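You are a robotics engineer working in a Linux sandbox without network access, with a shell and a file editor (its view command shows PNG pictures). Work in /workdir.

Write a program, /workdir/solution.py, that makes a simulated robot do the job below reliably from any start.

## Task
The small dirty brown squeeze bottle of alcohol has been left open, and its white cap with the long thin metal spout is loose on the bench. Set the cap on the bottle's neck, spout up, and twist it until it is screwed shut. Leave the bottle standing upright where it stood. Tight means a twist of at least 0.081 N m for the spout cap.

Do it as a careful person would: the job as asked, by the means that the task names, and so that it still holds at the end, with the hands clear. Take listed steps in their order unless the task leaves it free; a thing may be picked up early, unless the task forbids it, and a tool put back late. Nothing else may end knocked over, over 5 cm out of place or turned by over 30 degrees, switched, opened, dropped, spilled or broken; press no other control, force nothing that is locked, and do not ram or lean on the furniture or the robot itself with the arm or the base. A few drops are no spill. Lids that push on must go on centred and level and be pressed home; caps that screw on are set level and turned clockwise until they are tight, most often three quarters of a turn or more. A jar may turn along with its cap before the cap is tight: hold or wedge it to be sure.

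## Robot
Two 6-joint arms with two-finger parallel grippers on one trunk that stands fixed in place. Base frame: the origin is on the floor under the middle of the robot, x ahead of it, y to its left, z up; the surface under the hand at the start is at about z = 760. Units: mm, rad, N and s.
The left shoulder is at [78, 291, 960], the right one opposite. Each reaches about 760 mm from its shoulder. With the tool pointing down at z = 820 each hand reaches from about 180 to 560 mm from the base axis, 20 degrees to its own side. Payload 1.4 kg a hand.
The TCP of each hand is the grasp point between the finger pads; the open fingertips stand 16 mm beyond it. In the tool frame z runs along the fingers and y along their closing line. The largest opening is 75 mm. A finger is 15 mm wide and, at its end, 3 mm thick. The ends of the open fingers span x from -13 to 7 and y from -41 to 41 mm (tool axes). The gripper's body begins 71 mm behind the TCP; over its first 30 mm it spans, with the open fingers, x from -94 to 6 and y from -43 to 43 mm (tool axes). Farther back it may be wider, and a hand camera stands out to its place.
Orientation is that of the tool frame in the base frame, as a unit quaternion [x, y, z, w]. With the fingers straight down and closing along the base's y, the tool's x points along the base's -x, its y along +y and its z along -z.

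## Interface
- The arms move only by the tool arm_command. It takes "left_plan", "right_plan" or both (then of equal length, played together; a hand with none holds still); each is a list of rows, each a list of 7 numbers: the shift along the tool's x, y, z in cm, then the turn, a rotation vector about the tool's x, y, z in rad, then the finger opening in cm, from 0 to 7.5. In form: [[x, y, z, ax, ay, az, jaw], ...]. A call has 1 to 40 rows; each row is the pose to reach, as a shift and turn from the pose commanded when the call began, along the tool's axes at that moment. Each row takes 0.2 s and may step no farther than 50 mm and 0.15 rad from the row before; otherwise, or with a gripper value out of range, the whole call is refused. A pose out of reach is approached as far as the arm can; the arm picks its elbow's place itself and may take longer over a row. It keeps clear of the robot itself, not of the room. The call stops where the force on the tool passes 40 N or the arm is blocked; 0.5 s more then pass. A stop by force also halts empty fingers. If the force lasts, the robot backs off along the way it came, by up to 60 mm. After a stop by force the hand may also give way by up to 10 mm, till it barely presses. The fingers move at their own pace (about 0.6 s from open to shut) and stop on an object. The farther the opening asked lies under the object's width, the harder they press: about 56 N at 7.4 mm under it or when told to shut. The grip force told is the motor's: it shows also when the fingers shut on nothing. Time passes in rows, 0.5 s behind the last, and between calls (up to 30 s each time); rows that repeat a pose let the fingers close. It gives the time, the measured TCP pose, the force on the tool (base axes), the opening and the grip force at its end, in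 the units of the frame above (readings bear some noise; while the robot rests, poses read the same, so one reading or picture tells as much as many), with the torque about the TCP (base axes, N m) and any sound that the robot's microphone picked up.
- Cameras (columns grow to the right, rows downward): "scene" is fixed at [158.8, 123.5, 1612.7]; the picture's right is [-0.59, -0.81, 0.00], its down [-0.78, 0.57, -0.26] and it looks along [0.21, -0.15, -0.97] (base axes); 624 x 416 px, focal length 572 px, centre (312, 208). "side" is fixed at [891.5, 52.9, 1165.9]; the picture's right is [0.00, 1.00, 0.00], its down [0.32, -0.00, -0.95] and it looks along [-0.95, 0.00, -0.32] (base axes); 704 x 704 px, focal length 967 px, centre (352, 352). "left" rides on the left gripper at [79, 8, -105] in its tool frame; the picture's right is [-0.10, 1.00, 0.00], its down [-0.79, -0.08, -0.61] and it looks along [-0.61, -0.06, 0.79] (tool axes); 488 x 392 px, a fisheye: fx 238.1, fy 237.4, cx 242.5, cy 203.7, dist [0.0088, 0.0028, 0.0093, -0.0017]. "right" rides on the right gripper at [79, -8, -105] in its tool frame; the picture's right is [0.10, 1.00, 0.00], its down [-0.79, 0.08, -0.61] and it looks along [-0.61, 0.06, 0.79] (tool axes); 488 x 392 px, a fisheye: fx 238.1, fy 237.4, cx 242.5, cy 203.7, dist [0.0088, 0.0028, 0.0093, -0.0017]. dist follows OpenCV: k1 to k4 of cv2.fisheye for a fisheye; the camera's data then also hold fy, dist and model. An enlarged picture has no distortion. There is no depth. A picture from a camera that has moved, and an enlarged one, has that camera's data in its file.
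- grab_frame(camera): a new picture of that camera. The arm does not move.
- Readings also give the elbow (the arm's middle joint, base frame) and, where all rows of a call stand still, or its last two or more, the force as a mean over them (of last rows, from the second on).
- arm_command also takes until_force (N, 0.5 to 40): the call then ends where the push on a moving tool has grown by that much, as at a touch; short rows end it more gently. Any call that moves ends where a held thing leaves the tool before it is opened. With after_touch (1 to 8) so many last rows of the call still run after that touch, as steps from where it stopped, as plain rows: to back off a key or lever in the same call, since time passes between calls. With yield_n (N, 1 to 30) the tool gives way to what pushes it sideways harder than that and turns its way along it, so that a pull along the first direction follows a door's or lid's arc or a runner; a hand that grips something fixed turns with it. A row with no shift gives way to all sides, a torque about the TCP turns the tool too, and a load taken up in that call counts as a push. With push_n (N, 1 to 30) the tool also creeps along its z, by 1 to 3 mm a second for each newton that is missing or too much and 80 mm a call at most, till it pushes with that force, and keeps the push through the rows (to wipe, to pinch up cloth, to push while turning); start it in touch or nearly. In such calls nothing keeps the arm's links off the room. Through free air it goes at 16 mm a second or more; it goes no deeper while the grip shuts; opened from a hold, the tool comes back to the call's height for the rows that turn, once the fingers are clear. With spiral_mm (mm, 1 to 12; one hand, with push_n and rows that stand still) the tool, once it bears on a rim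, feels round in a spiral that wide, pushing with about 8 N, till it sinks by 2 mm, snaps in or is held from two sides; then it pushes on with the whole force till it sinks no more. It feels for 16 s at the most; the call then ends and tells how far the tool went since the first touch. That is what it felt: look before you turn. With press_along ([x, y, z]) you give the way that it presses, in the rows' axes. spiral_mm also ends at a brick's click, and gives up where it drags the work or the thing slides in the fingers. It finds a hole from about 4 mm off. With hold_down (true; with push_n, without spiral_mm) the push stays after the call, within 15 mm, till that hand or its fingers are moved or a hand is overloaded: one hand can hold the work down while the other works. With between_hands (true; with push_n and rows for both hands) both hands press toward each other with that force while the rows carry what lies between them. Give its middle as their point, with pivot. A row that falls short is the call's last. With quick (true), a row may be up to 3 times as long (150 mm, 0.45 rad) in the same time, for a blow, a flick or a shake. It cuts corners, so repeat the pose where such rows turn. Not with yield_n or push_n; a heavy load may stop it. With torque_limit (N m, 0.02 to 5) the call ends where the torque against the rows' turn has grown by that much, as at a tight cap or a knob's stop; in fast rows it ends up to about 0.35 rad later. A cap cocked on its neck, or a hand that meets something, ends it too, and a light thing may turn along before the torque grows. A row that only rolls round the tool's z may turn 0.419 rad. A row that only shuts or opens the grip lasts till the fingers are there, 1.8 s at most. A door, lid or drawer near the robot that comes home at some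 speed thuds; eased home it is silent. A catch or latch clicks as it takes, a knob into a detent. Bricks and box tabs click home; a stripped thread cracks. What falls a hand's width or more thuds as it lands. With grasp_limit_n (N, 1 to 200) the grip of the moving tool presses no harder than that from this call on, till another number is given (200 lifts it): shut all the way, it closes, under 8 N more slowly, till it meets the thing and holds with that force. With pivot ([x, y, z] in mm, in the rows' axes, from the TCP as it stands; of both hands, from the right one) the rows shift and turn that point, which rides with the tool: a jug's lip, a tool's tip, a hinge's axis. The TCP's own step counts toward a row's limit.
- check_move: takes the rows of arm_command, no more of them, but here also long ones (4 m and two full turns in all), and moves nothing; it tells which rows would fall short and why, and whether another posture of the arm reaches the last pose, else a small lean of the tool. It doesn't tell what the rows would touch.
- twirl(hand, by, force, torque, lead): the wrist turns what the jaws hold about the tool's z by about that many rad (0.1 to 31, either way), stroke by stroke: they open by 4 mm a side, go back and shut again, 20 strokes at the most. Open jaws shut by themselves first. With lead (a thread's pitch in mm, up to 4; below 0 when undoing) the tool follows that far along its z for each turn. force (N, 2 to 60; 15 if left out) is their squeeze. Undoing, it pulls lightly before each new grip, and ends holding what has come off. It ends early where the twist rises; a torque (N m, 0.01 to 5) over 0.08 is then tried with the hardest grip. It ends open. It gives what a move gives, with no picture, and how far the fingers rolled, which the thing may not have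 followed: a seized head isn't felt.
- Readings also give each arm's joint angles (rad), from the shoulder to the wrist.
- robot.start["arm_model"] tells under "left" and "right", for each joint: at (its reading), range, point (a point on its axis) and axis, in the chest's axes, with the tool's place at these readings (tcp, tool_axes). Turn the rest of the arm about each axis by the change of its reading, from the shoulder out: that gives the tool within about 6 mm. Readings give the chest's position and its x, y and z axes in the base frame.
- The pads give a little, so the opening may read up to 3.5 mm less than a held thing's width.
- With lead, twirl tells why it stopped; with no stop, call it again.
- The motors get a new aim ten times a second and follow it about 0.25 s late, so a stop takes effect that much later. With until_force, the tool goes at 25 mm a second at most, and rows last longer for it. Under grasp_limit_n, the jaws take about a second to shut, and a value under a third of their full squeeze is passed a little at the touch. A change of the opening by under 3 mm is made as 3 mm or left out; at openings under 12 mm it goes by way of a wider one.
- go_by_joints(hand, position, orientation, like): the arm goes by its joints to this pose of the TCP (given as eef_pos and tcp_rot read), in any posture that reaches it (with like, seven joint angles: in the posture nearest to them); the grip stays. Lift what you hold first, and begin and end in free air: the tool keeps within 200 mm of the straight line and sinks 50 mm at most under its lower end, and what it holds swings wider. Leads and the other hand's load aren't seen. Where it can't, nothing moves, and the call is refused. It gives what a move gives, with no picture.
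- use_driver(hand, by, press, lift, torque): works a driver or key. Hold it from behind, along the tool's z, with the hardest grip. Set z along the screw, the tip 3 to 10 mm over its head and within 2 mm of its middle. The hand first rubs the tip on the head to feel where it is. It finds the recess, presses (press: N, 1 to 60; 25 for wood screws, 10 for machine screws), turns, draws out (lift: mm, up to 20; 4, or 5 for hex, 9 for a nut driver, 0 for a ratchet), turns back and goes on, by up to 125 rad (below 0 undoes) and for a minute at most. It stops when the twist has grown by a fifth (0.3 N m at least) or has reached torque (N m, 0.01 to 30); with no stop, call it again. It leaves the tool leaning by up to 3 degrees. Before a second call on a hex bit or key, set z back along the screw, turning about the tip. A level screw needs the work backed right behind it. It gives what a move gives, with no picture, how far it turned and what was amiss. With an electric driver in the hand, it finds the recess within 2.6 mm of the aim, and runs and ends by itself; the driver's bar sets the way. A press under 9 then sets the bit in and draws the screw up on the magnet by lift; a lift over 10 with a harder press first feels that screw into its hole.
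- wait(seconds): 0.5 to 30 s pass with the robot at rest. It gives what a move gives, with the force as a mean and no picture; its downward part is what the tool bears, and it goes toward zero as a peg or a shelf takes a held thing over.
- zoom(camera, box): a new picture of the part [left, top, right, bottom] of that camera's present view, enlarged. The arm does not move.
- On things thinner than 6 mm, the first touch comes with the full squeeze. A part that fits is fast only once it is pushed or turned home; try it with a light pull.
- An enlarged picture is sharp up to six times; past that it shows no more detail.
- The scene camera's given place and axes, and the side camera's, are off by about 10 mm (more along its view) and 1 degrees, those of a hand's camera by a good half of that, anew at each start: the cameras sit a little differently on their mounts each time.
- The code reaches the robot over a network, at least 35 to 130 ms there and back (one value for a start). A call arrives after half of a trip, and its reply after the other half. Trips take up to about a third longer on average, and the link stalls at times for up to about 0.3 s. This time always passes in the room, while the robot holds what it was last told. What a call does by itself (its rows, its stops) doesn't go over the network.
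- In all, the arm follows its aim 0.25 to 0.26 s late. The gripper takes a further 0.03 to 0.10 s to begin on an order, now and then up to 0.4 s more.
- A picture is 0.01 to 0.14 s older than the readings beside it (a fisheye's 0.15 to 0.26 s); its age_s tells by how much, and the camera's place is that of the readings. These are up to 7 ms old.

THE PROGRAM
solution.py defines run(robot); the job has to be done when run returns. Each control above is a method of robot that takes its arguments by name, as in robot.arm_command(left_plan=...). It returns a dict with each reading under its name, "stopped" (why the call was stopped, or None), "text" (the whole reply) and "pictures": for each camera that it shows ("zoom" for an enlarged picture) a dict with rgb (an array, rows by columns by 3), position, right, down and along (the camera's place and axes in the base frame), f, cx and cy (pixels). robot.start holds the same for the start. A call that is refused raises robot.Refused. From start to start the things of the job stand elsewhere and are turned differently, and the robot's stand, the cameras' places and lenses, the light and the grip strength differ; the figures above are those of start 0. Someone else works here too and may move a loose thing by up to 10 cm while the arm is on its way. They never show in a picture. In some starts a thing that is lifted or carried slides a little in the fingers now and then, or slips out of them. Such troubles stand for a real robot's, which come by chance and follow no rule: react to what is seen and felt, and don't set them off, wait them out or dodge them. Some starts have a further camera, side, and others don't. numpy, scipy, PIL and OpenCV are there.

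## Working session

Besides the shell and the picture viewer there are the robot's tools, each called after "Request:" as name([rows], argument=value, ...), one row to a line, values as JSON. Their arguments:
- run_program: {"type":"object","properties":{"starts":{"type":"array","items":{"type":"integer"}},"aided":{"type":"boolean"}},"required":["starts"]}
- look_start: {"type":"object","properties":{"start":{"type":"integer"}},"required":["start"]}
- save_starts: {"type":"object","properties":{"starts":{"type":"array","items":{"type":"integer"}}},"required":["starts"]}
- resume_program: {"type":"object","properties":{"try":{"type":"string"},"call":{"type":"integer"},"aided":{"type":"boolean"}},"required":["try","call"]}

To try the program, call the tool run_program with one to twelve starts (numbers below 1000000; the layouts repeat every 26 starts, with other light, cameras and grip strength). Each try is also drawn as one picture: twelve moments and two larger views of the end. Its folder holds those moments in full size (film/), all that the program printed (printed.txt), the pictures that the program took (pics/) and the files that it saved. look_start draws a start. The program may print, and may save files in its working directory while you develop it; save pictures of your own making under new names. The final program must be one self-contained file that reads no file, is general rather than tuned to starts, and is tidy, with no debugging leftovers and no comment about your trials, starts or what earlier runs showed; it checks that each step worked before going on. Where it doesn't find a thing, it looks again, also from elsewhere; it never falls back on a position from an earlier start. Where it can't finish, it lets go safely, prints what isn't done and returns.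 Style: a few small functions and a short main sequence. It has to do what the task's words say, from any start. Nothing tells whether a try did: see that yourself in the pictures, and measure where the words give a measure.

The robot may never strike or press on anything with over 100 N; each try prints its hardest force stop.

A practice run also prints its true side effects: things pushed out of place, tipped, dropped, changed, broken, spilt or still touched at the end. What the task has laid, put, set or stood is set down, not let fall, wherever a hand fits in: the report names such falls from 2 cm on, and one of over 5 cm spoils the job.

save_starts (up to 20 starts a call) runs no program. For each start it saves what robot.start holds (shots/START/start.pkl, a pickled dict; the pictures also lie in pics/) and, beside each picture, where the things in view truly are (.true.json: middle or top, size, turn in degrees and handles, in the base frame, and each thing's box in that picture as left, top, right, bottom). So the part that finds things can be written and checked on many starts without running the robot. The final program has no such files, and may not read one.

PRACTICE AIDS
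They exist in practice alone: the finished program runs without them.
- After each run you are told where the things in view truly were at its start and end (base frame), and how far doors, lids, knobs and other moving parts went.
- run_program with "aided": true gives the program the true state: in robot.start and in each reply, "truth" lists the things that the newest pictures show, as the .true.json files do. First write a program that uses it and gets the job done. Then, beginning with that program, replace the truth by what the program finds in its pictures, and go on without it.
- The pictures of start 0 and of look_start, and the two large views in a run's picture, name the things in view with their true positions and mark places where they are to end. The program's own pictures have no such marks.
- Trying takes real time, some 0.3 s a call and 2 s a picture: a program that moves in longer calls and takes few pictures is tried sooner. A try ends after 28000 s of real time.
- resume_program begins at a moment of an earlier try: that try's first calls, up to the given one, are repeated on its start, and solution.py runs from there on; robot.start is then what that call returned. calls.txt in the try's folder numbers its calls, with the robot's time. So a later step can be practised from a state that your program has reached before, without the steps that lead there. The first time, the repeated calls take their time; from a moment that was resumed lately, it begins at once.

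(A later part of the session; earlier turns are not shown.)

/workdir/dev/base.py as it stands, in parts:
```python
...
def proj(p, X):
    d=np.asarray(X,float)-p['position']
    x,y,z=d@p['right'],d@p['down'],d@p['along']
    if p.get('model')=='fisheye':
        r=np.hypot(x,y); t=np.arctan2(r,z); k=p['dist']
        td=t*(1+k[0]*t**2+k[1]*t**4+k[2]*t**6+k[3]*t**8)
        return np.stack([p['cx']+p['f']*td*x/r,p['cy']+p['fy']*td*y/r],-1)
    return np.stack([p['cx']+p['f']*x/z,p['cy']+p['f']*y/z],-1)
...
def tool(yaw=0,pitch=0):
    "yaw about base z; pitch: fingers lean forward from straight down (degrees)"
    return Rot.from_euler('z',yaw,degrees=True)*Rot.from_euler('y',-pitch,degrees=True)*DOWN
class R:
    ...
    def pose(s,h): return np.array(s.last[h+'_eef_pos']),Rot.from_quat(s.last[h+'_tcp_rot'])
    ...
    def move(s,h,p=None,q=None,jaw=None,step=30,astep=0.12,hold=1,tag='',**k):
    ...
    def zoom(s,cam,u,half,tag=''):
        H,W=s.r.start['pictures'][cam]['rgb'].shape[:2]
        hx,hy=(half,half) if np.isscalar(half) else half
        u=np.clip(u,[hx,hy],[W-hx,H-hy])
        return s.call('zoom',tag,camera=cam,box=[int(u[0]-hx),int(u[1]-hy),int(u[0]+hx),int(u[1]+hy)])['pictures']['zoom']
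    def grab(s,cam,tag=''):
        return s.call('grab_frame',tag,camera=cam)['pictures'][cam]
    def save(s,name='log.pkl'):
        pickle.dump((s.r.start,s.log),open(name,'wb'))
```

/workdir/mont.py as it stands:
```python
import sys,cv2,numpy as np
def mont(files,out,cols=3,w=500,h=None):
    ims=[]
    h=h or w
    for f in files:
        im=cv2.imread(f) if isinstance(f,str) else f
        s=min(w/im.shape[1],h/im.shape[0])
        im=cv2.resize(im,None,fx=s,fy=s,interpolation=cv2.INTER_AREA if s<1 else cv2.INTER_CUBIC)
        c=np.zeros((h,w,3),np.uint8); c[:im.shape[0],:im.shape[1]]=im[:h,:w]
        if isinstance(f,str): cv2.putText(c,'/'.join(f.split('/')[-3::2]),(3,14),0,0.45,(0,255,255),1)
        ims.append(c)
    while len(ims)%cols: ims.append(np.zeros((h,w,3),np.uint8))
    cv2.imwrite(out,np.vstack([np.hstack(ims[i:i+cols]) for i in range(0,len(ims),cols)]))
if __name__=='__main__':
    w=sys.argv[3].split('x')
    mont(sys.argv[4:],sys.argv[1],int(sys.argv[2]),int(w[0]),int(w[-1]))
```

View /workdir/v/m.png

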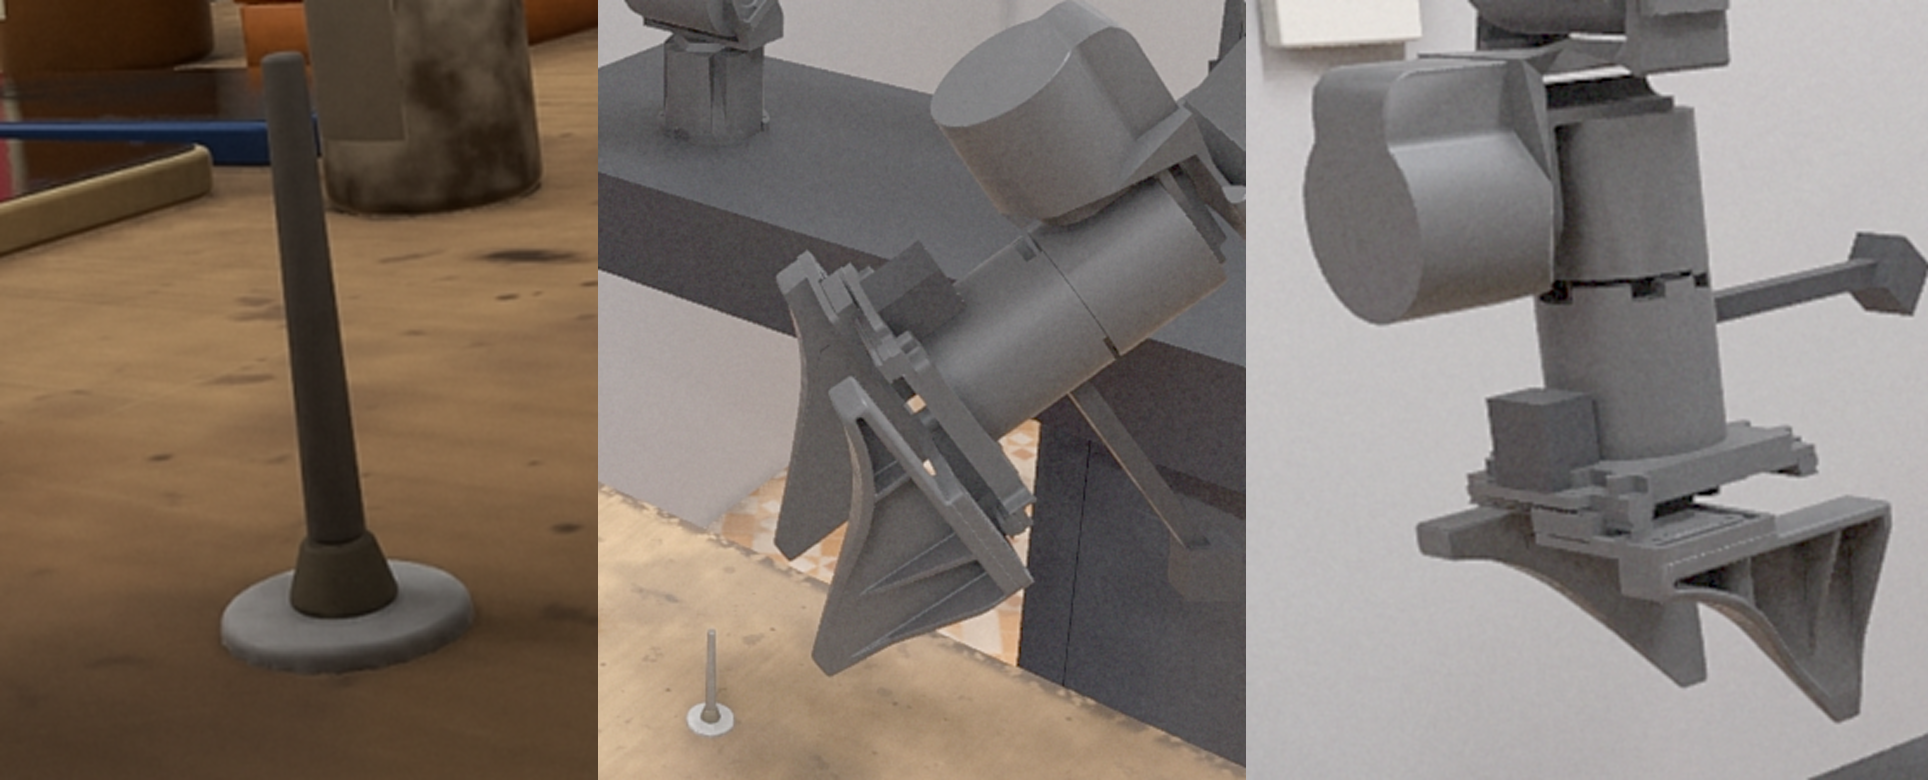

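```bash
cd /workdir; cat > dev/loc.py <<'E'
from scipy.optimize import least_squares
BENCH=760.0
class View:
    """A picture and the camera that took it; rot's columns are right, down, along."""
    def __init__(s,pic,pos=None,rot=None):
        s.pic=pic; s.rgb=pic['rgb']
        s.pos=np.array(pic['position'],float) if pos is None else pos
        s.rot=Rot.from_matrix(np.column_stack([pic['right'],pic['down'],pic['along']])) if rot is None else rot
        s.fisheye=pic.get('model')=='fisheye'
        s.f=np.array([pic['f'],pic.get('fy',pic['f'])]); s.c=np.array([pic['cx'],pic['cy']])-0.5
    def at(s,pos,rot): return View(s.pic,pos,rot)
    def project(s,X):
        d=(np.asarray(X,float)-s.pos)@s.rot.as_matrix()
        if not s.fisheye: return s.c+s.f*d[...,:2]/np.maximum(d[...,2:],1e-3)
        r=np.maximum(np.hypot(d[...,0],d[...,1]),1e-9); t=np.arctan2(r,d[...,2])
        bent=t*np.polyval([*s.pic['dist'][::-1],1],t*t)
        return s.c+s.f*d[...,:2]*(bent/r)[...,None]
    def sample(s,X,image=None):
        uv=s.project(X).astype(np.float32)
        return cv2.remap(s.rgb if image is None else image,uv[...,0],uv[...,1],cv2.INTER_LINEAR)
RES=0.75
def grid(x0,y0,nx,ny,z=BENCH,res=RES):
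    x,y=np.meshgrid(x0+res*np.arange(nx),y0+res*np.arange(ny))
    return np.dstack([x,y,np.full_like(x,z)])
def grain(rgb):
    f=rgb.astype(np.float32)+1
    s=cv2.GaussianBlur(f,(0,0),1.5)
    wood=((s[...,0]>1.28*s[...,2])&(s[...,0]>1.08*s[...,1])&(s[...,0]>35)&(rgb.min(2)>0)).astype(np.uint8)
    wood=cv2.morphologyEx(wood,cv2.MORPH_CLOSE,np.ones((5,5),np.uint8))
    w=cv2.erode(wood,np.ones((7,7),np.uint8)).astype(np.float32)
    g=np.log(f.mean(2))
    b=lambda sg: cv2.GaussianBlur(g*w,(0,0),sg)/(cv2.GaussianBlur(w,(0,0),sg)+1e-4)
    return np.clip(b(1.2)-b(6),-.15,.15)*w,w
class Map:
    def __init__(s,views,x0=200,y0=-450,x1=700,y1=300):
        s.G=grid(x0,y0,int((x1-x0)/RES),int((y1-y0)/RES))
        rgb=np.zeros(s.G.shape,np.uint8)
        for v in views:
            ok=v.sample(s.G,np.full(v.rgb.shape[:2],255,np.uint8))==255
            rgb[ok]=v.sample(s.G)[ok]
        s.rgb=rgb; s.tex,s.w=grain(rgb)
    def matches(s,view,reach,half=22):
        tex,w=grain(view.sample(s.G))
        d=s.G-view.pos; dist=np.linalg.norm(d,axis=2)
        w=w*(dist**2/np.maximum(-d[...,2],1)/view.f[0]<3.0)
        out=[]; m=half+reach
        for i in range(m,tex.shape[0]-m,half):
            for j in range(m,tex.shape[1]-m,half):
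                sl=np.s_[i-half:i+half+1,j-half:j+half+1]
                if w[sl].mean()<0.8 or s.w[sl].mean()<0.5: continue
                c=cv2.matchTemplate(s.tex[i-m:i+m+1,j-m:j+m+1],tex[sl],cv2.TM_CCOEFF_NORMED)
                _,top,_,(u,v)=cv2.minMaxLoc(c)
                if top<0.5 or not(0<u<2*reach and 0<v<2*reach): continue
                pk=lambda a,b,c:0.5*(a-c)/(a-2*b+c-1e-9)
                sh=np.array([u+pk(*c[v,u-1:u+2])-reach,v+pk(*c[v-1:v+2,u])-reach,0])*RES
                out.append((s.G[i,j],s.G[i,j]+sh))
        return np.array(out).reshape(-1,2,3)
    def locate(s,view,verbose=False):
        for reach in (56,8,4):
            m=s.matches(view,reach)
            if len(m)<10: return None
            rays=view.rot.inv().apply(m[:,0]-view.pos)
            if reach>10:
                _,good=cv2.findHomography(m[:,0,:2],m[:,1,:2],cv2.RANSAC,2.0)
                good=good.ravel()>0
                if verbose: print('first',len(m),good.sum())
                m,rays=m[good],rays[good]
            def res(x):
                d=(Rot.from_rotvec(x[3:])*view.rot).apply(rays); p=view.pos+x[:3]
                return ((p+d*((BENCH-p[2])/d[:,2:]))-m[:,1])[:,:2].ravel()
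            f=least_squares(res,np.zeros(6),loss='soft_l1' if reach>10 else 'cauchy',f_scale=0.3,x_scale=[1,1,1,.005,.005,.005])
            view=view.at(view.pos+f.x[:3],Rot.from_rotvec(f.x[3:])*view.rot)
        e=np.hypot(*f.fun.reshape(-1,2).T)
        view.n=int((e<0.7).sum()); view.err=np.median(e)
        return view
E
cat dev/base.py dev/loc.py > dev/lib.py; cat > t1.py <<'E'
import sys; sys.path.insert(0,'dev')
from lib import *
st,log=pickle.load(open('runs/004_start7/log.pkl','rb'))
pics=[(t,list(r['pictures'].values())[0],l) for n,t,k,r,l in log if r['pictures']]
V={}
for t,p,l in pics: V.setdefault(t,View(p))
for views in ([V['clear']],[V['clear'],V['map2']],[V['clear'],V['map2'],V['map3']]):
  M=Map(views)
  for t in ('cap900','cap850','cap820','incl0','incl1'):
    t0=time.time(); v=M.locate(V[t])
    if v is None: print(t,'none'); continue
    print(t,v.n,round(v.err,2),v.pos-V[t].pos,np.degrees((v.rot*V[t].rot.inv()).as_rotvec()),round(time.time()-t0,2))
tex,w=grain(M.locate(V['cap850']).sample(M.G))
cv2.imwrite('v/m.png',np.hstack([np.clip(128+800*M.tex,0,255),np.clip(128+800*tex,0,255)])[200:800].astype(np.uint8))
E
python3 t1.py
```

```text
cap900 324 0.25 [ 11.08 -10.41   7.52] [-0.26  3.41 -0.71] 0.9
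cap850 261 0.24 [ 10.76 -11.02   7.73] [-0.28  3.43 -0.62] 0.79
cap820 220 0.21 [ 11.06 -11.89   8.06] [-0.25  3.47 -0.66] 0.78
incl0 120 0.2 [16.75  0.88 -6.49] [ 2.49 -0.73 -0.53] 0.54
incl1 81 0.19 [16.53  0.72 -5.33] [ 2.61 -0.62 -0.43] 0.5
cap900 324 0.23 [ 11.16 -10.49   7.52] [-0.25  3.43 -0.72] 0.91
cap850 265 0.2 [ 10.63 -11.03   7.7 ] [-0.28  3.4  -0.63] 0.79
cap820 223 0.18 [ 10.92 -11.9    8.03] [-0.25  3.43 -0.66] 0.76
incl0 116 0.19 [16.52  0.81 -6.61] [ 2.48 -0.78 -0.51] 0.52
incl1 81 0.15 [16.43  0.73 -5.34] [ 2.6  -0.63 -0.43] 0.47
cap900 317 0.23 [ 11.16 -10.47   7.55] [-0.25  3.43 -0.72] 0.83
cap850 264 0.2 [ 10.7  -11.02   7.75] [-0.28  3.42 -0.62] 0.78
cap820 222 0.18 [ 10.93 -11.88   8.08] [-0.26  3.43 -0.67] 0.73
incl0 118 0.19 [16.51  0.77 -6.65] [ 2.48 -0.79 -0.5 ] 0.5
incl1 82 0.18 [16.39  0.76 -5.33] [ 2.61 -0.64 -0.41] 0.47
```

View /workdir/v/m.png

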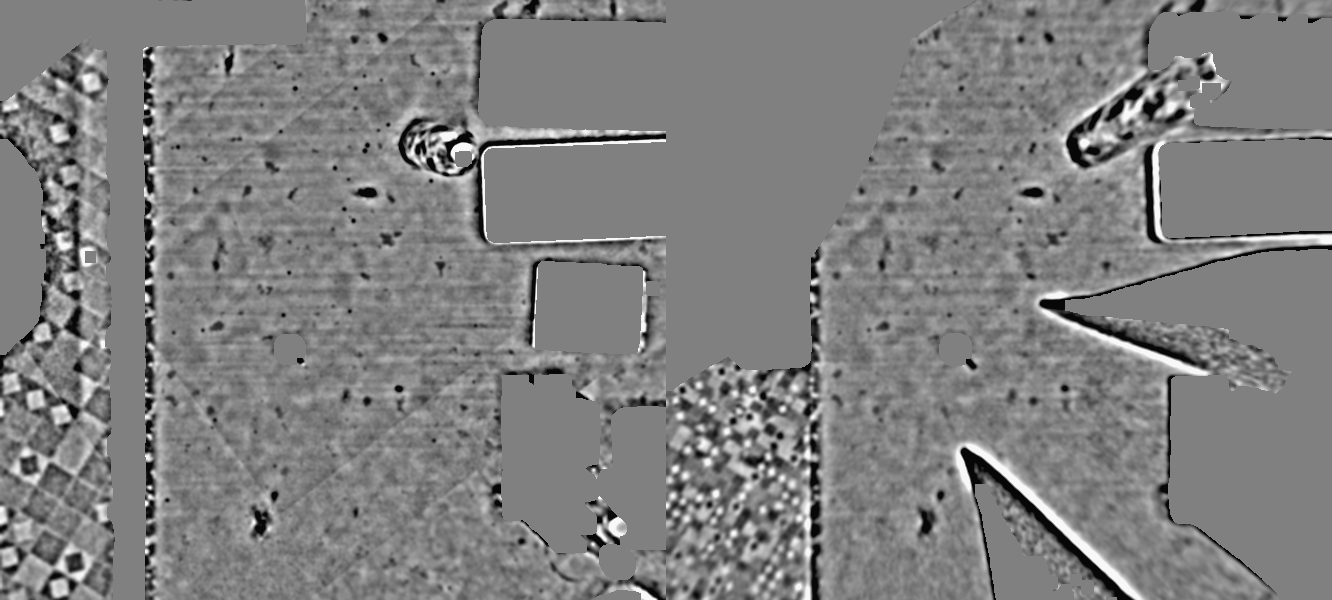

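```bash
cd /workdir; sed -i 's/^        print(tag,h,.cmd.,p/        if tag: print(tag,h,"cmd",p/' dev/base.py; cat dev/base.py dev/loc.py > dev/lib.py; cat > dev/e2.py <<'E'
def run(robot):
    a=R(robot)
    try: exp(a,robot)
    finally: a.save()
def exp(a,robot):
    a.move('left',[250,330,1000],tool())
    a.move('right',[250,-330,1000],tool())
    sc=a.grab('scene','clear')
    a.move('right',[400,-160,900],tool(0))
    a.move('right',[400,-160,810],tool(0))
    for j in (7.5,3,0):
        a.move('right',jaw=j,hold=4)
        p=a.grab('right',f'own{j}')
        P,q=a.pose('right')
        for sy in ((-1,1) if j>5 else (0,)):
            a.zoom('right',proj(p,P+q.apply([0,sy*37,5])),40,f'ownz{j}_{sy}')
    q=tool(-90,55)
    a.move('left',[400,60,900],q)
    a.move('left',[400,-100,815],q)
    p=a.grab('left','L')
    a.zoom('left',proj(p,[400,-160,805]),40,'Lz')
    a.zoom('left',proj(p,[420,-160,850]),90,'Lz2')
    a.move('right',[400,-160,790])
    r=a.move('right',[400,-160,755],until_force=3,step=2,tag='touch')
    print(r['text'])
    p=a.grab('right','touch')
    p=a.grab('left','L')
    a.zoom('left',proj(p,[400,-160,770]),40,'Lz3')
E
cat dev/lib.py dev/e2.py > solution.py
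```

```text
(no output)
```

Request:
run_program(starts=[0])

```text
start 0: the program ran to its end; ended at 23 s after 25 calls; force stops 0; side effects: none; picture: runs/005_start0/film.png
truly, at the start (base frame, mm): alcohol squeeze bottle middle [403.0, 17.0, 802.0], turned 84.0 degrees; bottle side middle [405.0, 31.0, 797.0], slid to -0.0 (shut 0.0, open 5.0); spout cap middle [360.0, 60.0, 782.0], turned 90.0 degrees; three-wing screwdriver middle [547.0, 172.0, 822.0], turned 90.0 degrees; flat screwdriver middle [547.0, 148.0, 822.0], turned 90.0 degrees; star screwdriver middle [547.0, 124.0, 822.0], turned 90.0 degrees; screwdriver rack middle [545.0, 135.0, 794.0], turned 90.0 degrees; bottle cap middle [610.0, 265.0, 872.0], turned 30.0 degrees; alcohol refill bottle middle [610.0, 265.0, 817.0], turned 30.0 degrees; customer phone middle [582.0, -58.0, 764.0], turned 88.0 degrees; customer phone middle [585.0, -145.0, 764.0], turned 92.0 degrees; replacement battery middle [585.0, 30.0, 762.0], turned 93.0 degrees; parts tray middle [640.0, 155.0, 767.0], turned 90.0 degrees; bit case lid middle [581.0, -265.0, 780.0], turned to -0.0 degrees (shut 0.0, open 110.0); distilled water bottle middle [640.0, 345.0, 827.0], turned 30.0 degrees; bit case middle [580.0, -265.0, 769.0], turned 90.0 degrees
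truly, at the end (base frame, mm): alcohol squeeze bottle middle [403.0, 17.0, 802.0], turned 84.0 degrees; bottle side middle [405.0, 31.0, 797.0], slid to -0.0 (shut 0.0, open 5.0); spout cap middle [360.0, 60.0, 782.0], turned 90.0 degrees; customer phone middle [582.0, -58.0, 764.0], turned 88.0 degrees; customer phone middle [585.0, -145.0, 764.0], turned 92.0 degrees; bit case middle [580.0, -265.0, 769.0], turned 90.0 degrees; bit case lid middle [581.0, -265.0, 780.0], turned to -0.0 degrees (shut 0.0, open 110.0); replacement battery middle [585.0, 30.0, 762.0], turned 93.0 degrees; star screwdriver middle [547.0, 124.0, 822.0], turned 90.0 degrees; screwdriver rack middle [545.0, 135.0, 794.0], turned 90.0 degrees; solder reel middle [560.0, -370.0, 774.0], turned 110.0 degrees; flat screwdriver middle [547.0, 148.0, 822.0], turned 90.0 degrees; waste solvent jar middle [675.0, -240.0, 797.0], turned 100.0 degrees; jar lid middle [675.0, -240.0, 832.0], turned 100.0 degrees; steel dish middle [695.0, -45.0, 771.0], turned 90.0 degrees; opening pick middle [671.0, 29.0, 761.0], turned 130.0 degrees
truly, parts that move: bottle side slides from 0 (shut) to 5 (open) mm: -0 at the start, -0 to -0 on the way, -0 at the end; bit case lid turns from 0 (shut) to 110 (open) degrees: -0 at the start, -0 to -0 on the way, -0 at the end
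touch right cmd [ 400. -160.  755.] err [ 0.8  1.4 33.5] [ 0.   -0.23  0.23] F [-1.5, -0.7, -0.9] T [0.0, -0.05, 0.06] gap 0.0 38.0 stop stopped in row 4 (right hand): the force on the tool changed by as much as was asked; the commanded pose now lies on the row's line, as far along as the tool got t 22.9
clock: 22.9
left_eef_pos: [397.7, -96.8, 819.0]
left_tcp_rot: [0.629, 0.625, -0.329, 0.324]
left_contact_force: [-0.3, -0.5, -0.6]
left_torque: [0.01, -0.01, -0.01]
left_finger_gap: 74.9
left_grip_force: 0.0
left_joint angles: [0.7, 0.717, 0.0, 1.747, -0.061, 0.887, -0.604]
left_elbow: [208.2, 174.8, 1159.0]
right_eef_pos: [400.8, -158.6, 788.5]
right_tcp_rot: [-0.002, 1.0, 0.0, 0.002]
right_contact_force: [-1.5, -0.7, -0.9]
right_torque: [0.0, -0.05, 0.06]
right_finger_gap: 0.0
right_grip_force: 38.0
right_joint angles: [0.353, 0.717, 0.0, 1.637, 0.785, 1.571, 0.349]
right_elbow: [241.9, -233.1, 1159.2]
right joints allow a turn about the tool's z of: [1.745, -0.524]
chest position: [0.1, -0.1, 959.9]
chest axes: [[1.0, 0.0, 0.0], [0.0, 1.0, 0.0], [0.0, 0.0, 1.0]]
stopped in row 4 (right hand): the force on the tool changed by as much as was asked; the commanded pose now lies on the row's line, as far along as the tool got
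```

```bash
cd /workdir; d=$(ls -d runs/* | tail -1); python3 mont.py v/m.png 4 488 $d/pics/*zoom.png $(ls $d/pics/*left.png | tail -1)
```

```text
(no output)
```

View /workdir/v/m.png

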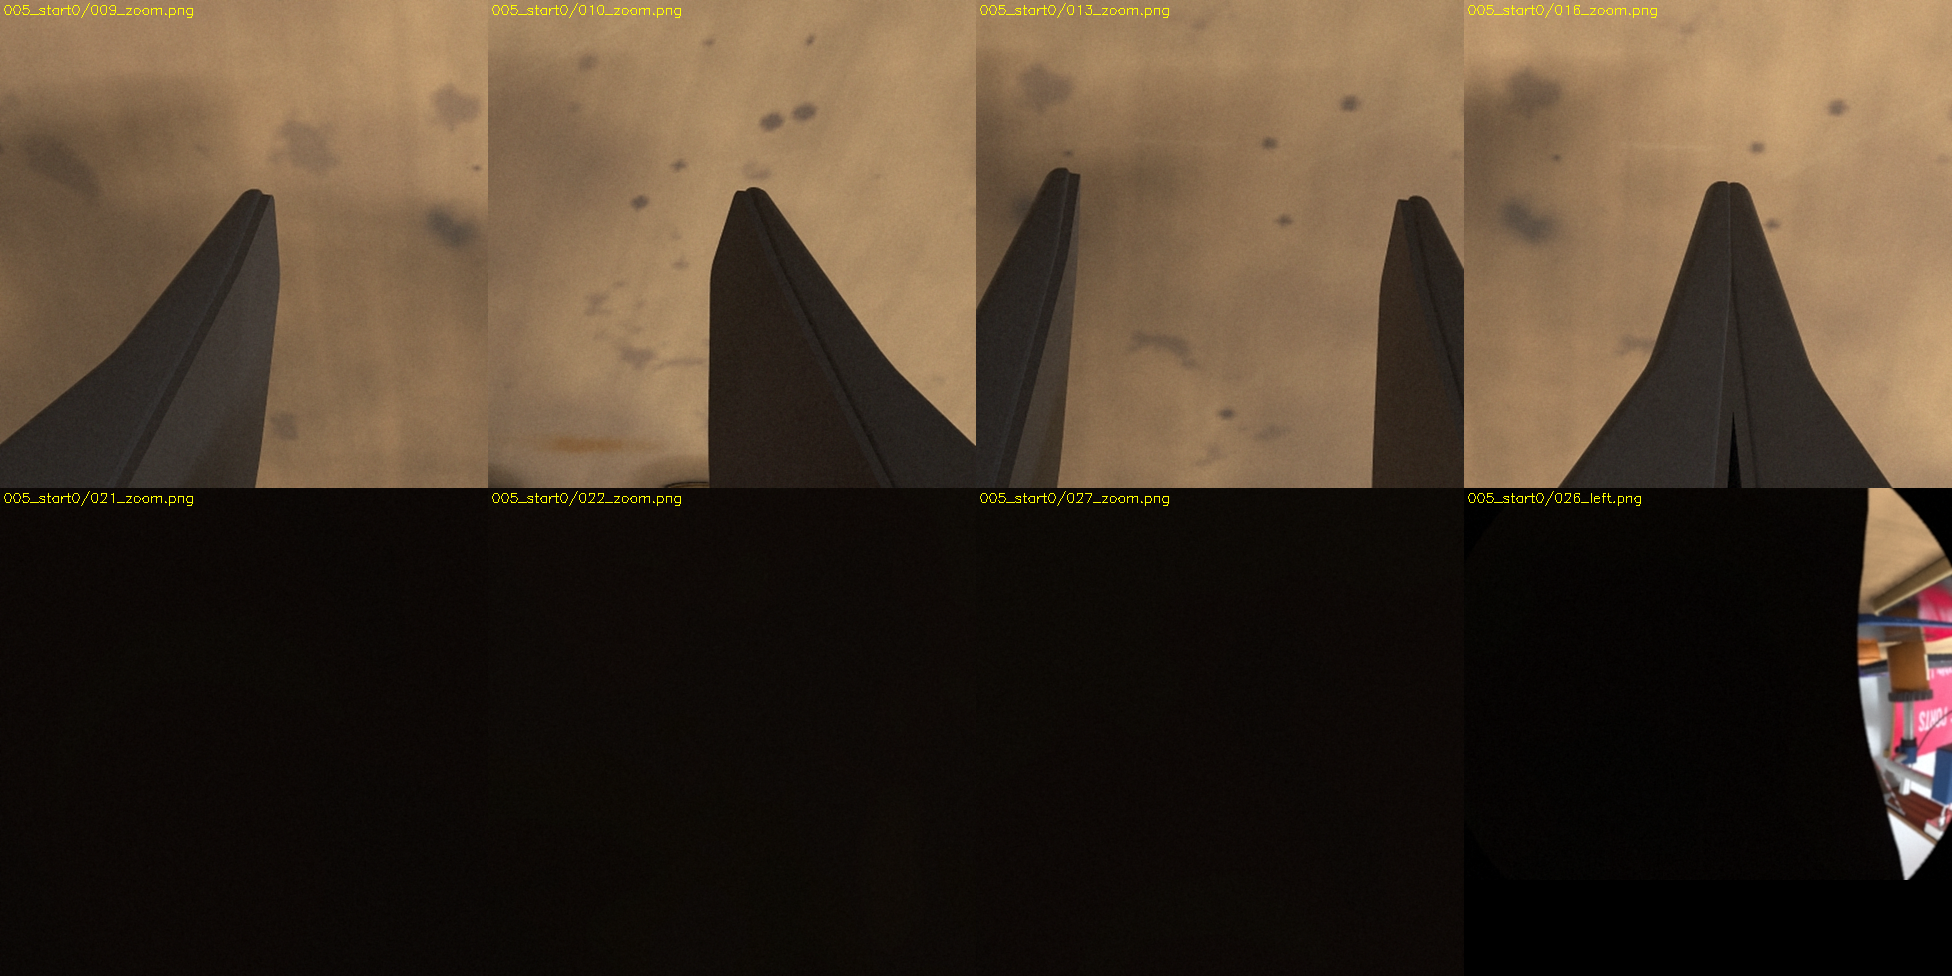

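```bash
cd /workdir; cat > dev/e2.py <<'E'
def run(robot):
    a=R(robot)
    try: exp(a,robot)
    finally: a.save()
def exp(a,robot):
    a.move('left',[250,330,1000],tool())
    a.move('right',[250,-330,1000],tool())
    sc=a.grab('scene','clear')
    a.move('right',[420,30,900],tool(0))
    a.move('right',[420,30,810],tool(0),jaw=0,hold=4)
    p=a.grab('right','own0')
    P,q=a.pose('right')
    a.zoom('right',proj(p,P+q.apply([0,0,5])),40,'ownz')
    q=tool(-90,55)
    a.move('left',[420,200,900],q)
    a.move('left',[420,90,815],q)
    p=a.grab('left','L')
    a.zoom('left',proj(p,[420,30,805]),40,'Lz')
    a.zoom('left',proj(p,[440,30,850]),90,'Lz2')
    a.move('right',[420,30,790])
    r=a.move('right',[420,30,755],until_force=8,step=2,tag='touch')
    p=a.grab('right','touch')
    p=a.grab('left','L2')
    a.zoom('left',proj(p,[420,30,770]),40,'Lz3')
E
cat dev/lib.py dev/e2.py > solution.py
```

```text
(no output)
```

Request:
run_program(starts=[7])

```text
start 7: the program ran to its end; ended at 22 s after 17 calls; force stops 0; side effects: none; picture: runs/006_start7/film.png
truly, at the start (base frame, mm): alcohol squeeze bottle middle [510.0, -193.0, 802.0], turned 71.0 degrees; spout cap middle [410.0, -40.0, 782.0], turned 90.0 degrees; bottle side middle [515.0, -179.0, 797.0], slid to -0.0 (shut 0.0, open 5.0); flat screwdriver middle [597.0, 48.0, 822.0], turned 90.0 degrees; star screwdriver middle [597.0, 24.0, 822.0], turned 90.0 degrees; three-wing screwdriver middle [597.0, 72.0, 822.0], turned 90.0 degrees; screwdriver rack middle [595.0, 35.0, 794.0], turned 90.0 degrees; bit case lid middle [631.0, -365.0, 780.0], turned to -0.0 degrees (shut 0.0, open 110.0); customer phone middle [635.0, -245.0, 764.0], turned 92.0 degrees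; bottle cap middle [660.0, 165.0, 872.0], turned 30.0 degrees; bit case middle [630.0, -365.0, 769.0], turned 90.0 degrees; customer phone middle [632.0, -158.0, 764.0], turned 88.0 degrees; solder reel middle [610.0, -470.0, 774.0], turned 110.0 degrees; replacement battery middle [635.0, -70.0, 762.0], turned 93.0 degrees; alcohol refill bottle middle [660.0, 165.0, 817.0], turned 30.0 degrees
truly, at the end (base frame, mm): alcohol squeeze bottle middle [510.0, -193.0, 802.0], turned 71.0 degrees; spout cap middle [410.0, -40.0, 782.0], turned 90.0 degrees; three-wing screwdriver middle [597.0, 72.0, 822.0], turned 90.0 degrees; flat screwdriver middle [597.0, 48.0, 822.0], turned 90.0 degrees; screwdriver rack middle [595.0, 35.0, 794.0], turned 90.0 degrees; star screwdriver middle [597.0, 24.0, 822.0], turned 90.0 degrees; bottle side middle [515.0, -179.0, 797.0], slid to -0.0 (shut 0.0, open 5.0); replacement battery middle [635.0, -70.0, 762.0], turned 93.0 degrees; alcohol refill bottle middle [660.0, 165.0, 817.0], turned 30.0 degrees; bottle cap middle [660.0, 165.0, 872.0], turned 30.0 degrees; customer phone middle [632.0, -158.0, 764.0], turned 88.0 degrees; parts tray middle [690.0, 55.0, 767.0], turned 90.0 degrees; opening pick middle [716.0, -37.0, 761.0], turned -160.0 degrees; distilled water bottle middle [690.0, 245.0, 827.0], turned 30.0 degrees; bottle cap middle [690.0, 245.0, 892.0], turned 30.0 degrees; opening pick middle [721.0, -71.0, 761.0], turned 130.0 degrees
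truly, parts that move: bottle side slides from 0 (shut) to 5 (open) mm: -0 at the start, -0 to -0 on the way, -0 at the end; bit case lid turns from 0 (shut) to 110 (open) degrees: -0 at the start, -0 to -0 on the way, -0 at the end
touch right cmd [420.  30. 755.] err [-11.2 -27.5  22.2] [ 0.57 -0.57  0.  ] F [1.7, -0.3, 5.0] T [-0.03, -0.05, 0.01] gap 0.0 43.9 stop None t 22.0
```

```bash
cd /workdir; d=$(ls -d runs/* | tail -1); python3 - $d <<'E'
import sys,glob,cv2,numpy as np
from mont import mont
f=sorted(glob.glob(sys.argv[1]+'/pics/*zoom.png'))[1:]
mont([(255*(cv2.imread(x)[::-1,::-1]/255.)**0.6).astype(np.uint8) for x in f],'v/m.png',3,600)
E
```

```text
(no output)
```

View /workdir/v/m.png

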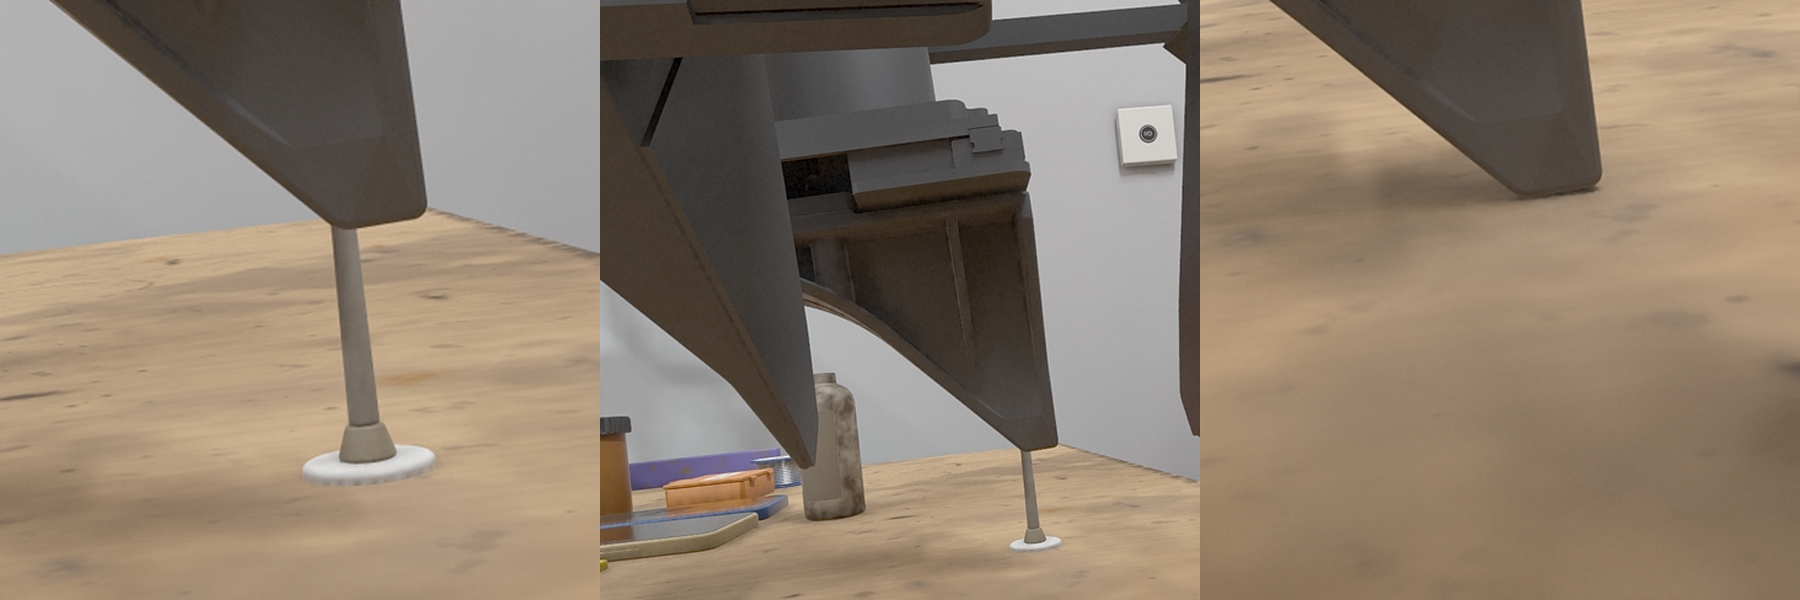

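```bash
cd /workdir; cat > notes.py <<'E'
import pickle,sys
st,log=pickle.load(open(sys.argv[1]+'/log.pkl','rb'))
for i,(n,t,k,r,_) in enumerate(log):
    if n not in('zoom','grab_frame'):
        L=[l for l in r['text'].split('\n') if not any(l.startswith(x) for x in ('clock','left_','right_','chest','left joints','right joints'))]
        if L: print(i+1,n,t,L)
E
python3 notes.py runs/006_start7
cat > dev/kin.py <<'E'
class Chain:
    def __init__(s,m,chest):
        k=[i for i,r in enumerate(m['range']) if r[1]>r[0]]; s.k=k
        s.at=np.array(m['at'])[k]; s.range=np.array(m['range'])[k]
        s.point=np.array(m['point'])[k]+chest; s.axis=np.array(m['axis'])[k]
        s.axis/=np.linalg.norm(s.axis,axis=1)[:,None]
        s.tcp=np.array(m['tcp'])+chest; s.rot=Rot.from_matrix(np.array(m['tool_axes']).T)
    def fk(s,q,links=False):
        Rm=np.eye(3); t=np.zeros(3); J=[]
        for p,a,d in zip(s.point,s.axis,q-s.at):
            J.append((Rm@p+t,Rm@a))
            r=cv2.Rodrigues(a*d)[0]
            t=t+Rm@(p-r@p); Rm=Rm@r
        P=Rm@s.tcp+t
        Jm=np.array([[*np.cross(a,P-p),*a] for p,a in J]).T
        if links: return J
        return P,Rot.from_matrix(Rm)*s.rot,Jm
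    def ik(s,p,rot,q=None):
        q=s.at.copy() if q is None else q.copy()
        W=np.array([1,1,1,200,200,200.])
        for i in range(60):
            P,Q,J=s.fk(q)
            e=np.r_[p-P,(rot*Q.inv()).as_rotvec()]*W
            if np.linalg.norm(e)<0.01: break
            J=J*W[:,None]
            d=np.linalg.solve(J.T@J+30*np.eye(6),J.T@e)
            q=q+d*min(1,0.3/np.abs(d).max())
        return q,np.linalg.norm(e)
    def margin(s,q): return np.minimum(q-s.range[:,0],s.range[:,1]-q)
E
cat dev/base.py dev/loc.py dev/kin.py > dev/lib.py
cat > t2.py <<'E'
import sys; sys.path.insert(0,'dev')
from lib import *
st,log=pickle.load(open('runs/006_start7/log.pkl','rb'))
C={h:Chain(st['arm_model'][h],np.array(st['chest position'])) for h in('left','right')}
for n,t,k,r,_ in log:
    if n=='arm_command':
        h='right'; q=np.array(r[h+'_joint angles'])[C[h].k]
        P,Q,_=C[h].fk(q); print(q,P-r[h+'_eef_pos'],r[h+'_eef_pos'])
c=C['right']
for B in ([403,17],[418,23],[519,-34],[510,-193],[464,-200],[378,-40],[482,-54]):
  print(B)
  for z in (860,890):
    out=[]
    for yaw in range(-120,181,20):
        az=np.degrees(np.arctan2(B[1]+300,B[0]-60))
        q0=np.array([np.radians(az),0.7,1.3,1.0,1.57,np.radians(az-yaw)])
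        q,e=c.ik(np.array([*B,z]),tool(yaw),q0)
        m=c.margin(q)
        out.append(f'{yaw}:'+('--' if e>1 else f'{m.min():.2f}'+('r' if m.argmin()==5 else '')))
    print('  ',z,' '.join(out))
E
python3 t2.py
```

```text
4 arm_command  ['right hand out of reach, approached as far as the arm can: row 13 (row 13: joint 4 at its end (1 is at the shoulder); short by 5.0 mm and 0.0 rad)']
[ 0.09 -0.01  1.76  1.39  1.56  0.09] [ 0.   -0.11 -0.43] [284.1, -273.5, 1000.1]
[-0.12 -0.13  1.86  1.41  1.57 -0.12] [-0.01 -0.5   0.19] [252.1, -328.7, 1000.4]
[0.65 1.02 0.57 1.5  1.56 0.65] [0.2  0.5  0.33] [415.7, 5.4, 908.7]
[0.65 1.01 0.97 1.15 1.57 0.65] [ 0.39 -0.32 -0.49] [408.1, -1.4, 815.7]
[0.65 1.01 0.97 1.15 1.57 0.65] [ 0.03 -0.57 -0.81] [408.0, -1.5, 815.6]
[0.65 1.01 0.97 1.15 1.57 0.65] [ 0.36 -0.29  0.06] [407.9, -1.6, 815.6]
[0.65 1.02 1.02 1.09 1.57 0.65] [-0.18  0.21 -0.45] [408.3, 0.1, 802.5]
[0.66 1.06 1.04 1.03 1.57 0.65] [-0.29 -0.11 -0.42] [408.8, 2.5, 777.2]
[403, 17]
   860 -120:-0.75r -100:-0.37r -80:0.00r -60:0.36r -40:0.31 -20:0.25 0:0.18 20:0.11 40:0.08 60:0.10 80:0.16 100:0.23 120:0.30 140:0.36 160:0.10r 180:-0.27r
   890 -120:-0.75r -100:-0.37r -80:0.00r -60:0.27 -40:0.20 -20:0.12 0:0.03 20:-0.13 40:-- 60:-- 80:-0.00 100:0.10 120:0.18 140:0.25 160:0.10r 180:-0.27r
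[418, 23]
   860 -120:-0.74r -100:-0.36r -80:0.01r -60:0.31 -40:0.24 -20:0.14 0:-0.00 20:-- 40:-- 60:-- 80:-0.07 100:0.12 120:0.22 140:0.30 160:0.08r 180:-0.28r
   890 -120:-0.74r -100:-0.36r -80:0.01r -60:0.20 -40:0.11 -20:-0.03 0:-- 20:-- 40:-- 60:-- 80:-- 100:-0.09 120:0.09 140:0.19 160:0.08r 180:-0.28r
[519, -34]
   860 -120:-0.52r -100:-0.14r -80:-0.07 -60:-- -40:-- -20:-- 0:-- 20:-- 40:-- 60:-- 80:-- 100:-- 120:-- 140:-0.07 160:-0.14r 180:-0.51r
   890 -120:-0.52r -100:-0.14r -80:-- -60:-- -40:-- -20:-- 0:-- 20:-- 40:-- 60:-- 80:-- 100:-- 120:-- 140:-- 160:-0.14r 180:-0.51r
[510, -193]
   860 -120:-0.19r -100:0.17r -80:0.36 -60:0.30 -40:0.24 -20:0.18 0:0.13 20:0.13 40:0.16 60:0.22 80:0.28 100:0.34 120:0.29r 140:-0.07r 160:-0.44r 180:-0.82r
   890 -120:-0.19r -100:0.17r -80:0.26 -60:0.19 -40:0.12 -20:0.03 0:-0.05 20:-0.07 40:0.01 60:0.09 80:0.17 100:0.24 120:0.29r 140:-0.07r 160:-0.44r 180:-0.82r
[464, -200]
   860 -120:-0.20r -100:0.17r -80:0.50 -60:0.46 -40:0.43 -20:0.39 0:0.37 20:0.37 40:0.39 60:0.41 80:0.45 100:0.49 120:0.31r 140:-0.05r 160:-0.43r 180:-0.81r
   890 -120:-0.20r -100:0.17r -80:0.40 -60:0.36 -40:0.32 -20:0.29 0:0.27 20:0.26 40:0.28 60:0.31 80:0.34 100:0.38 120:0.31r 140:-0.05r 160:-0.43r 180:-0.81r
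[378, -40]
   860 -120:-0.68r -100:-0.30r -80:0.08r -60:0.43r -40:0.49 -20:0.45 0:0.42 20:0.40 40:0.39 60:0.40 80:0.42 100:0.45 120:0.49 140:0.41r 160:0.05r 180:-0.32r
   890 -120:-0.68r -100:-0.30r -80:0.08r -60:0.42 -40:0.38 -20:0.35 0:0.31 20:0.29 40:0.28 60:0.29 80:0.32 100:0.35 120:0.39 140:0.41r 160:0.05r 180:-0.32r
[482, -54]
   860 -120:-0.51r -100:-0.14r -80:0.22r -60:0.24 -40:0.14 -20:-0.07 0:-- 20:-- 40:-- 60:-- 80:-0.07 100:0.14 120:0.24 140:0.23r 160:-0.13r 180:-0.51r
   890 -120:-0.51r -100:-0.14r -80:0.20 -60:0.11 -40:-0.04 -20:-- 0:-- 20:-- 40:-- 60:-- 80:-- 100:-0.05 120:0.11 140:0.20 160:-0.13r 180:-0.51r
```

```bash
cd /workdir; cat > t3.py <<'E'
import sys; sys.path.insert(0,'dev')
from lib import *
np.set_printoptions(precision=1,suppress=True,linewidth=160)
st,log=pickle.load(open('runs/004_start7/log.pkl','rb'))
c=Chain(st['arm_model']['right'],np.array(st['chest position']))
prev=None;pc=None
for n,t,k,r,_ in log:
    if n=='arm_command' and (t.startswith('small') or t.startswith('cap')):
        p=np.array([410,-40,820.])
        if t.startswith('small'): p[int(t[5])]+=int(t.split()[1])
        else: p[2]=int(t[3:])
        q=np.array(r['right_joint angles'])[c.k]
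        qc,_=c.ik(p,tool(30),q)
        if prev is not None: print(f'{t:10s}','dcmd',(qc-pc)*1000,'moved',(q-prev)*1000,'lag',(qc-q)*1000)
        prev=q;pc=qc
print(c.fk(q)[2])
E
python3 t3.py | awk 'NR<=30 || NR>41'
```

```text
cap850     dcmd [  -0.     7.5  184.9 -192.4    0.    -0. ] moved [   0.    7.  183. -192.    0.   -1.] lag [  5.4  -6.4  30.5 -15.7   1.7  -0.3]
cap820     dcmd [  0.   26.5  71.6 -98.1   0.    0. ] moved [  2.  22.  75. -98.   0.   1.] lag [  3.4  -1.8  27.1 -15.8   1.7  -1.3]
small0 1   dcmd [-1.2  4.  -7.5  3.5 -0.  -1.2] moved [0. 0. 0. 0. 0. 0.] lag [  2.2   2.2  19.6 -12.3   1.7  -2.5]
small0 2   dcmd [-1.2  4.  -7.6  3.5 -0.  -1.2] moved [ 0.  2.  0.  0.  0. -1.] lag [ 0.9  4.2 12.  -8.8  1.7 -2.7]
small0 3   dcmd [-1.2  4.1 -7.6  3.6 -0.  -1.2] moved [0. 0. 0. 0. 0. 0.] lag [-0.3  8.3  4.4 -5.2  1.7 -3.9]
small0 4   dcmd [-1.2  4.1 -7.6  3.6 -0.  -1.2] moved [-2.  7. -3.  2.  2.  0.] lag [ 0.5  5.4 -0.2 -3.7 -0.3 -5.1]
small0 6   dcmd [ -2.4   8.3 -15.6   7.3  -0.   -2.4] moved [  0.   9. -16.   4.   0.   0.] lag [-1.9  4.7  0.1 -0.4 -0.3 -7.5]
small0 4   dcmd [ 2.4 -8.3 15.5 -7.2  0.   2.4] moved [ 0.  0.  5. -2. -2.  0.] lag [ 0.5 -3.6 10.7 -5.6  1.7 -5.1]
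small0 3   dcmd [ 1.2 -4.1  7.7 -3.6  0.   1.2] moved [ 2.  0.  5. -2.  0.  0.] lag [-0.3 -7.7 13.4 -7.2  1.7 -3.9]
small0 2   dcmd [ 1.2 -4.1  7.7 -3.6 -0.   1.2] moved [ 0.  0. 14. -5.  0.  0.] lag [  0.9 -11.8   7.   -5.8   1.7  -2.7]
small0 1   dcmd [ 1.2 -4.   7.6 -3.5 -0.   1.2] moved [0. 0. 0. 0. 0. 0.] lag [  2.2 -15.8  14.6  -9.3   1.7  -1.5]
small0 0   dcmd [ 1.2 -4.   7.5 -3.5  0.   1.2] moved [ 2. -2. 13. -3.  0.  0.] lag [  1.4 -17.8   9.1  -9.8   1.7  -0.3]
small0 -2  dcmd [ 2.5 -7.9 14.8 -6.8 -0.   2.5] moved [ 1. -5. 12. -7.  0.  0.] lag [  2.8 -20.7  11.8  -9.6   1.7   2.2]
small0 -4  dcmd [ 2.5 -7.8 14.5 -6.7 -0.   2.5] moved [ 0. -7. 16. -9.  0.  1.] lag [  5.3 -21.5  10.3  -7.4   1.7   3.7]
small0 0   dcmd [ -4.9  15.7 -29.2  13.5  -0.   -4.9] moved [ -1.   0. -18.   5.   0.  -1.] lag [ 1.4 -5.9 -0.9  1.2  1.7 -0.3]
small1 1   dcmd [ 1.7  2.9 -5.5  2.5 -0.   1.7] moved [ 1.  0. -7.  4.  0.  0.] lag [ 2.1 -2.9  0.6 -0.3  1.7  1.4]
small1 2   dcmd [ 1.7  2.9 -5.4  2.5 -0.   1.7] moved [2. 0. 0. 0. 0. 1.] lag [ 1.7 -0.  -4.8  2.2  1.7  2.1]
small1 3   dcmd [ 1.7  3.  -5.5  2.6  0.   1.7] moved [ 2.  0. -5.  3.  0.  2.] lag [ 1.4  2.9 -5.3  1.8  1.7  1.8]
small1 4   dcmd [ 1.7  3.  -5.6  2.6  0.   1.7] moved [ 2.  0. -7.  2.  0.  0.] lag [ 1.1  5.9 -3.9  2.4  1.7  3.4]
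small1 6   dcmd [  3.3   6.1 -11.4   5.3  -0.    3.3] moved [ 1.  1. -7.  3.  0.  4.] lag [ 3.4 11.  -8.2  4.7  1.7  2.8]
small1 4   dcmd [-3.3 -6.  11.3 -5.3 -0.  -3.3] moved [0. 0. 0. 0. 0. 0.] lag [ 0.1  4.9  3.1 -0.5  1.7 -0.5]
small1 3   dcmd [-1.7 -3.   5.6 -2.6 -0.  -1.7] moved [-1.  0.  0.  0.  0.  0.] lag [-0.6  2.   8.6 -3.1  1.7 -2.2]
small1 2   dcmd [-1.7 -3.   5.5 -2.6 -0.  -1.7] moved [-2.  0.  2.  0.  0. -2.] lag [-0.3 -1.  12.2 -5.7  1.7 -1.9]
small1 1   dcmd [-1.7 -2.9  5.5 -2.5 -0.  -1.7] moved [0. 0. 3. 0. 0. 0.] lag [-1.9 -3.9 14.6 -8.3  1.7 -3.6]
small1 0   dcmd [-1.7 -2.9  5.4 -2.5  0.  -1.7] moved [-2.  0.  9. -3.  0.  0.] lag [-1.6 -6.8 11.  -7.7  1.7 -5.2]
small1 -2  dcmd [-3.4 -5.8 10.8 -5.  -0.  -3.4] moved [-3.  0.  7. -2.  0. -2.] lag [ -2.  -12.6  14.8 -10.8   1.7  -6.6]
small1 -4  dcmd [-3.4 -5.7 10.6 -4.9  0.  -3.4] moved [-2.  0. 17. -9.  0. -3.] lag [ -3.4 -18.2   8.4  -6.7   1.7  -7. ]
small1 0   dcmd [  6.8  11.4 -21.3   9.9  -0.    6.8] moved [ 3.  0. -3.  0.  0.  1.] lag [ 0.4 -6.8 -9.9  3.2  1.7 -1.3]
small2 1   dcmd [-0.  -1.1 -2.   3.1 -0.  -0. ] moved [  0.   0. -11.   4.   0.   0.] lag [ 0.4 -7.9 -0.9  2.3  1.7 -1.3]
small2 2   dcmd [ 0.  -1.1 -2.   3.1  0.   0. ] moved [0. 0. 0. 3. 0. 0.] lag [ 0.4 -9.  -3.   2.4  1.7 -1.3]
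[[-258.7 -115.8 -240.5 -194.3   97.5  -21.9]
 [ 348.6  -83.9 -174.2 -140.8 -134.7   38.2]
 [   0.  -414.1 -199.6   46.1   -4.9    0. ]
 [   0.    -0.6   -0.6   -0.6   -0.8   -0. ]
 [   0.     0.8    0.8    0.8   -0.6   -0. ]
 [   1.     0.     0.     0.     0.    -1. ]]
```

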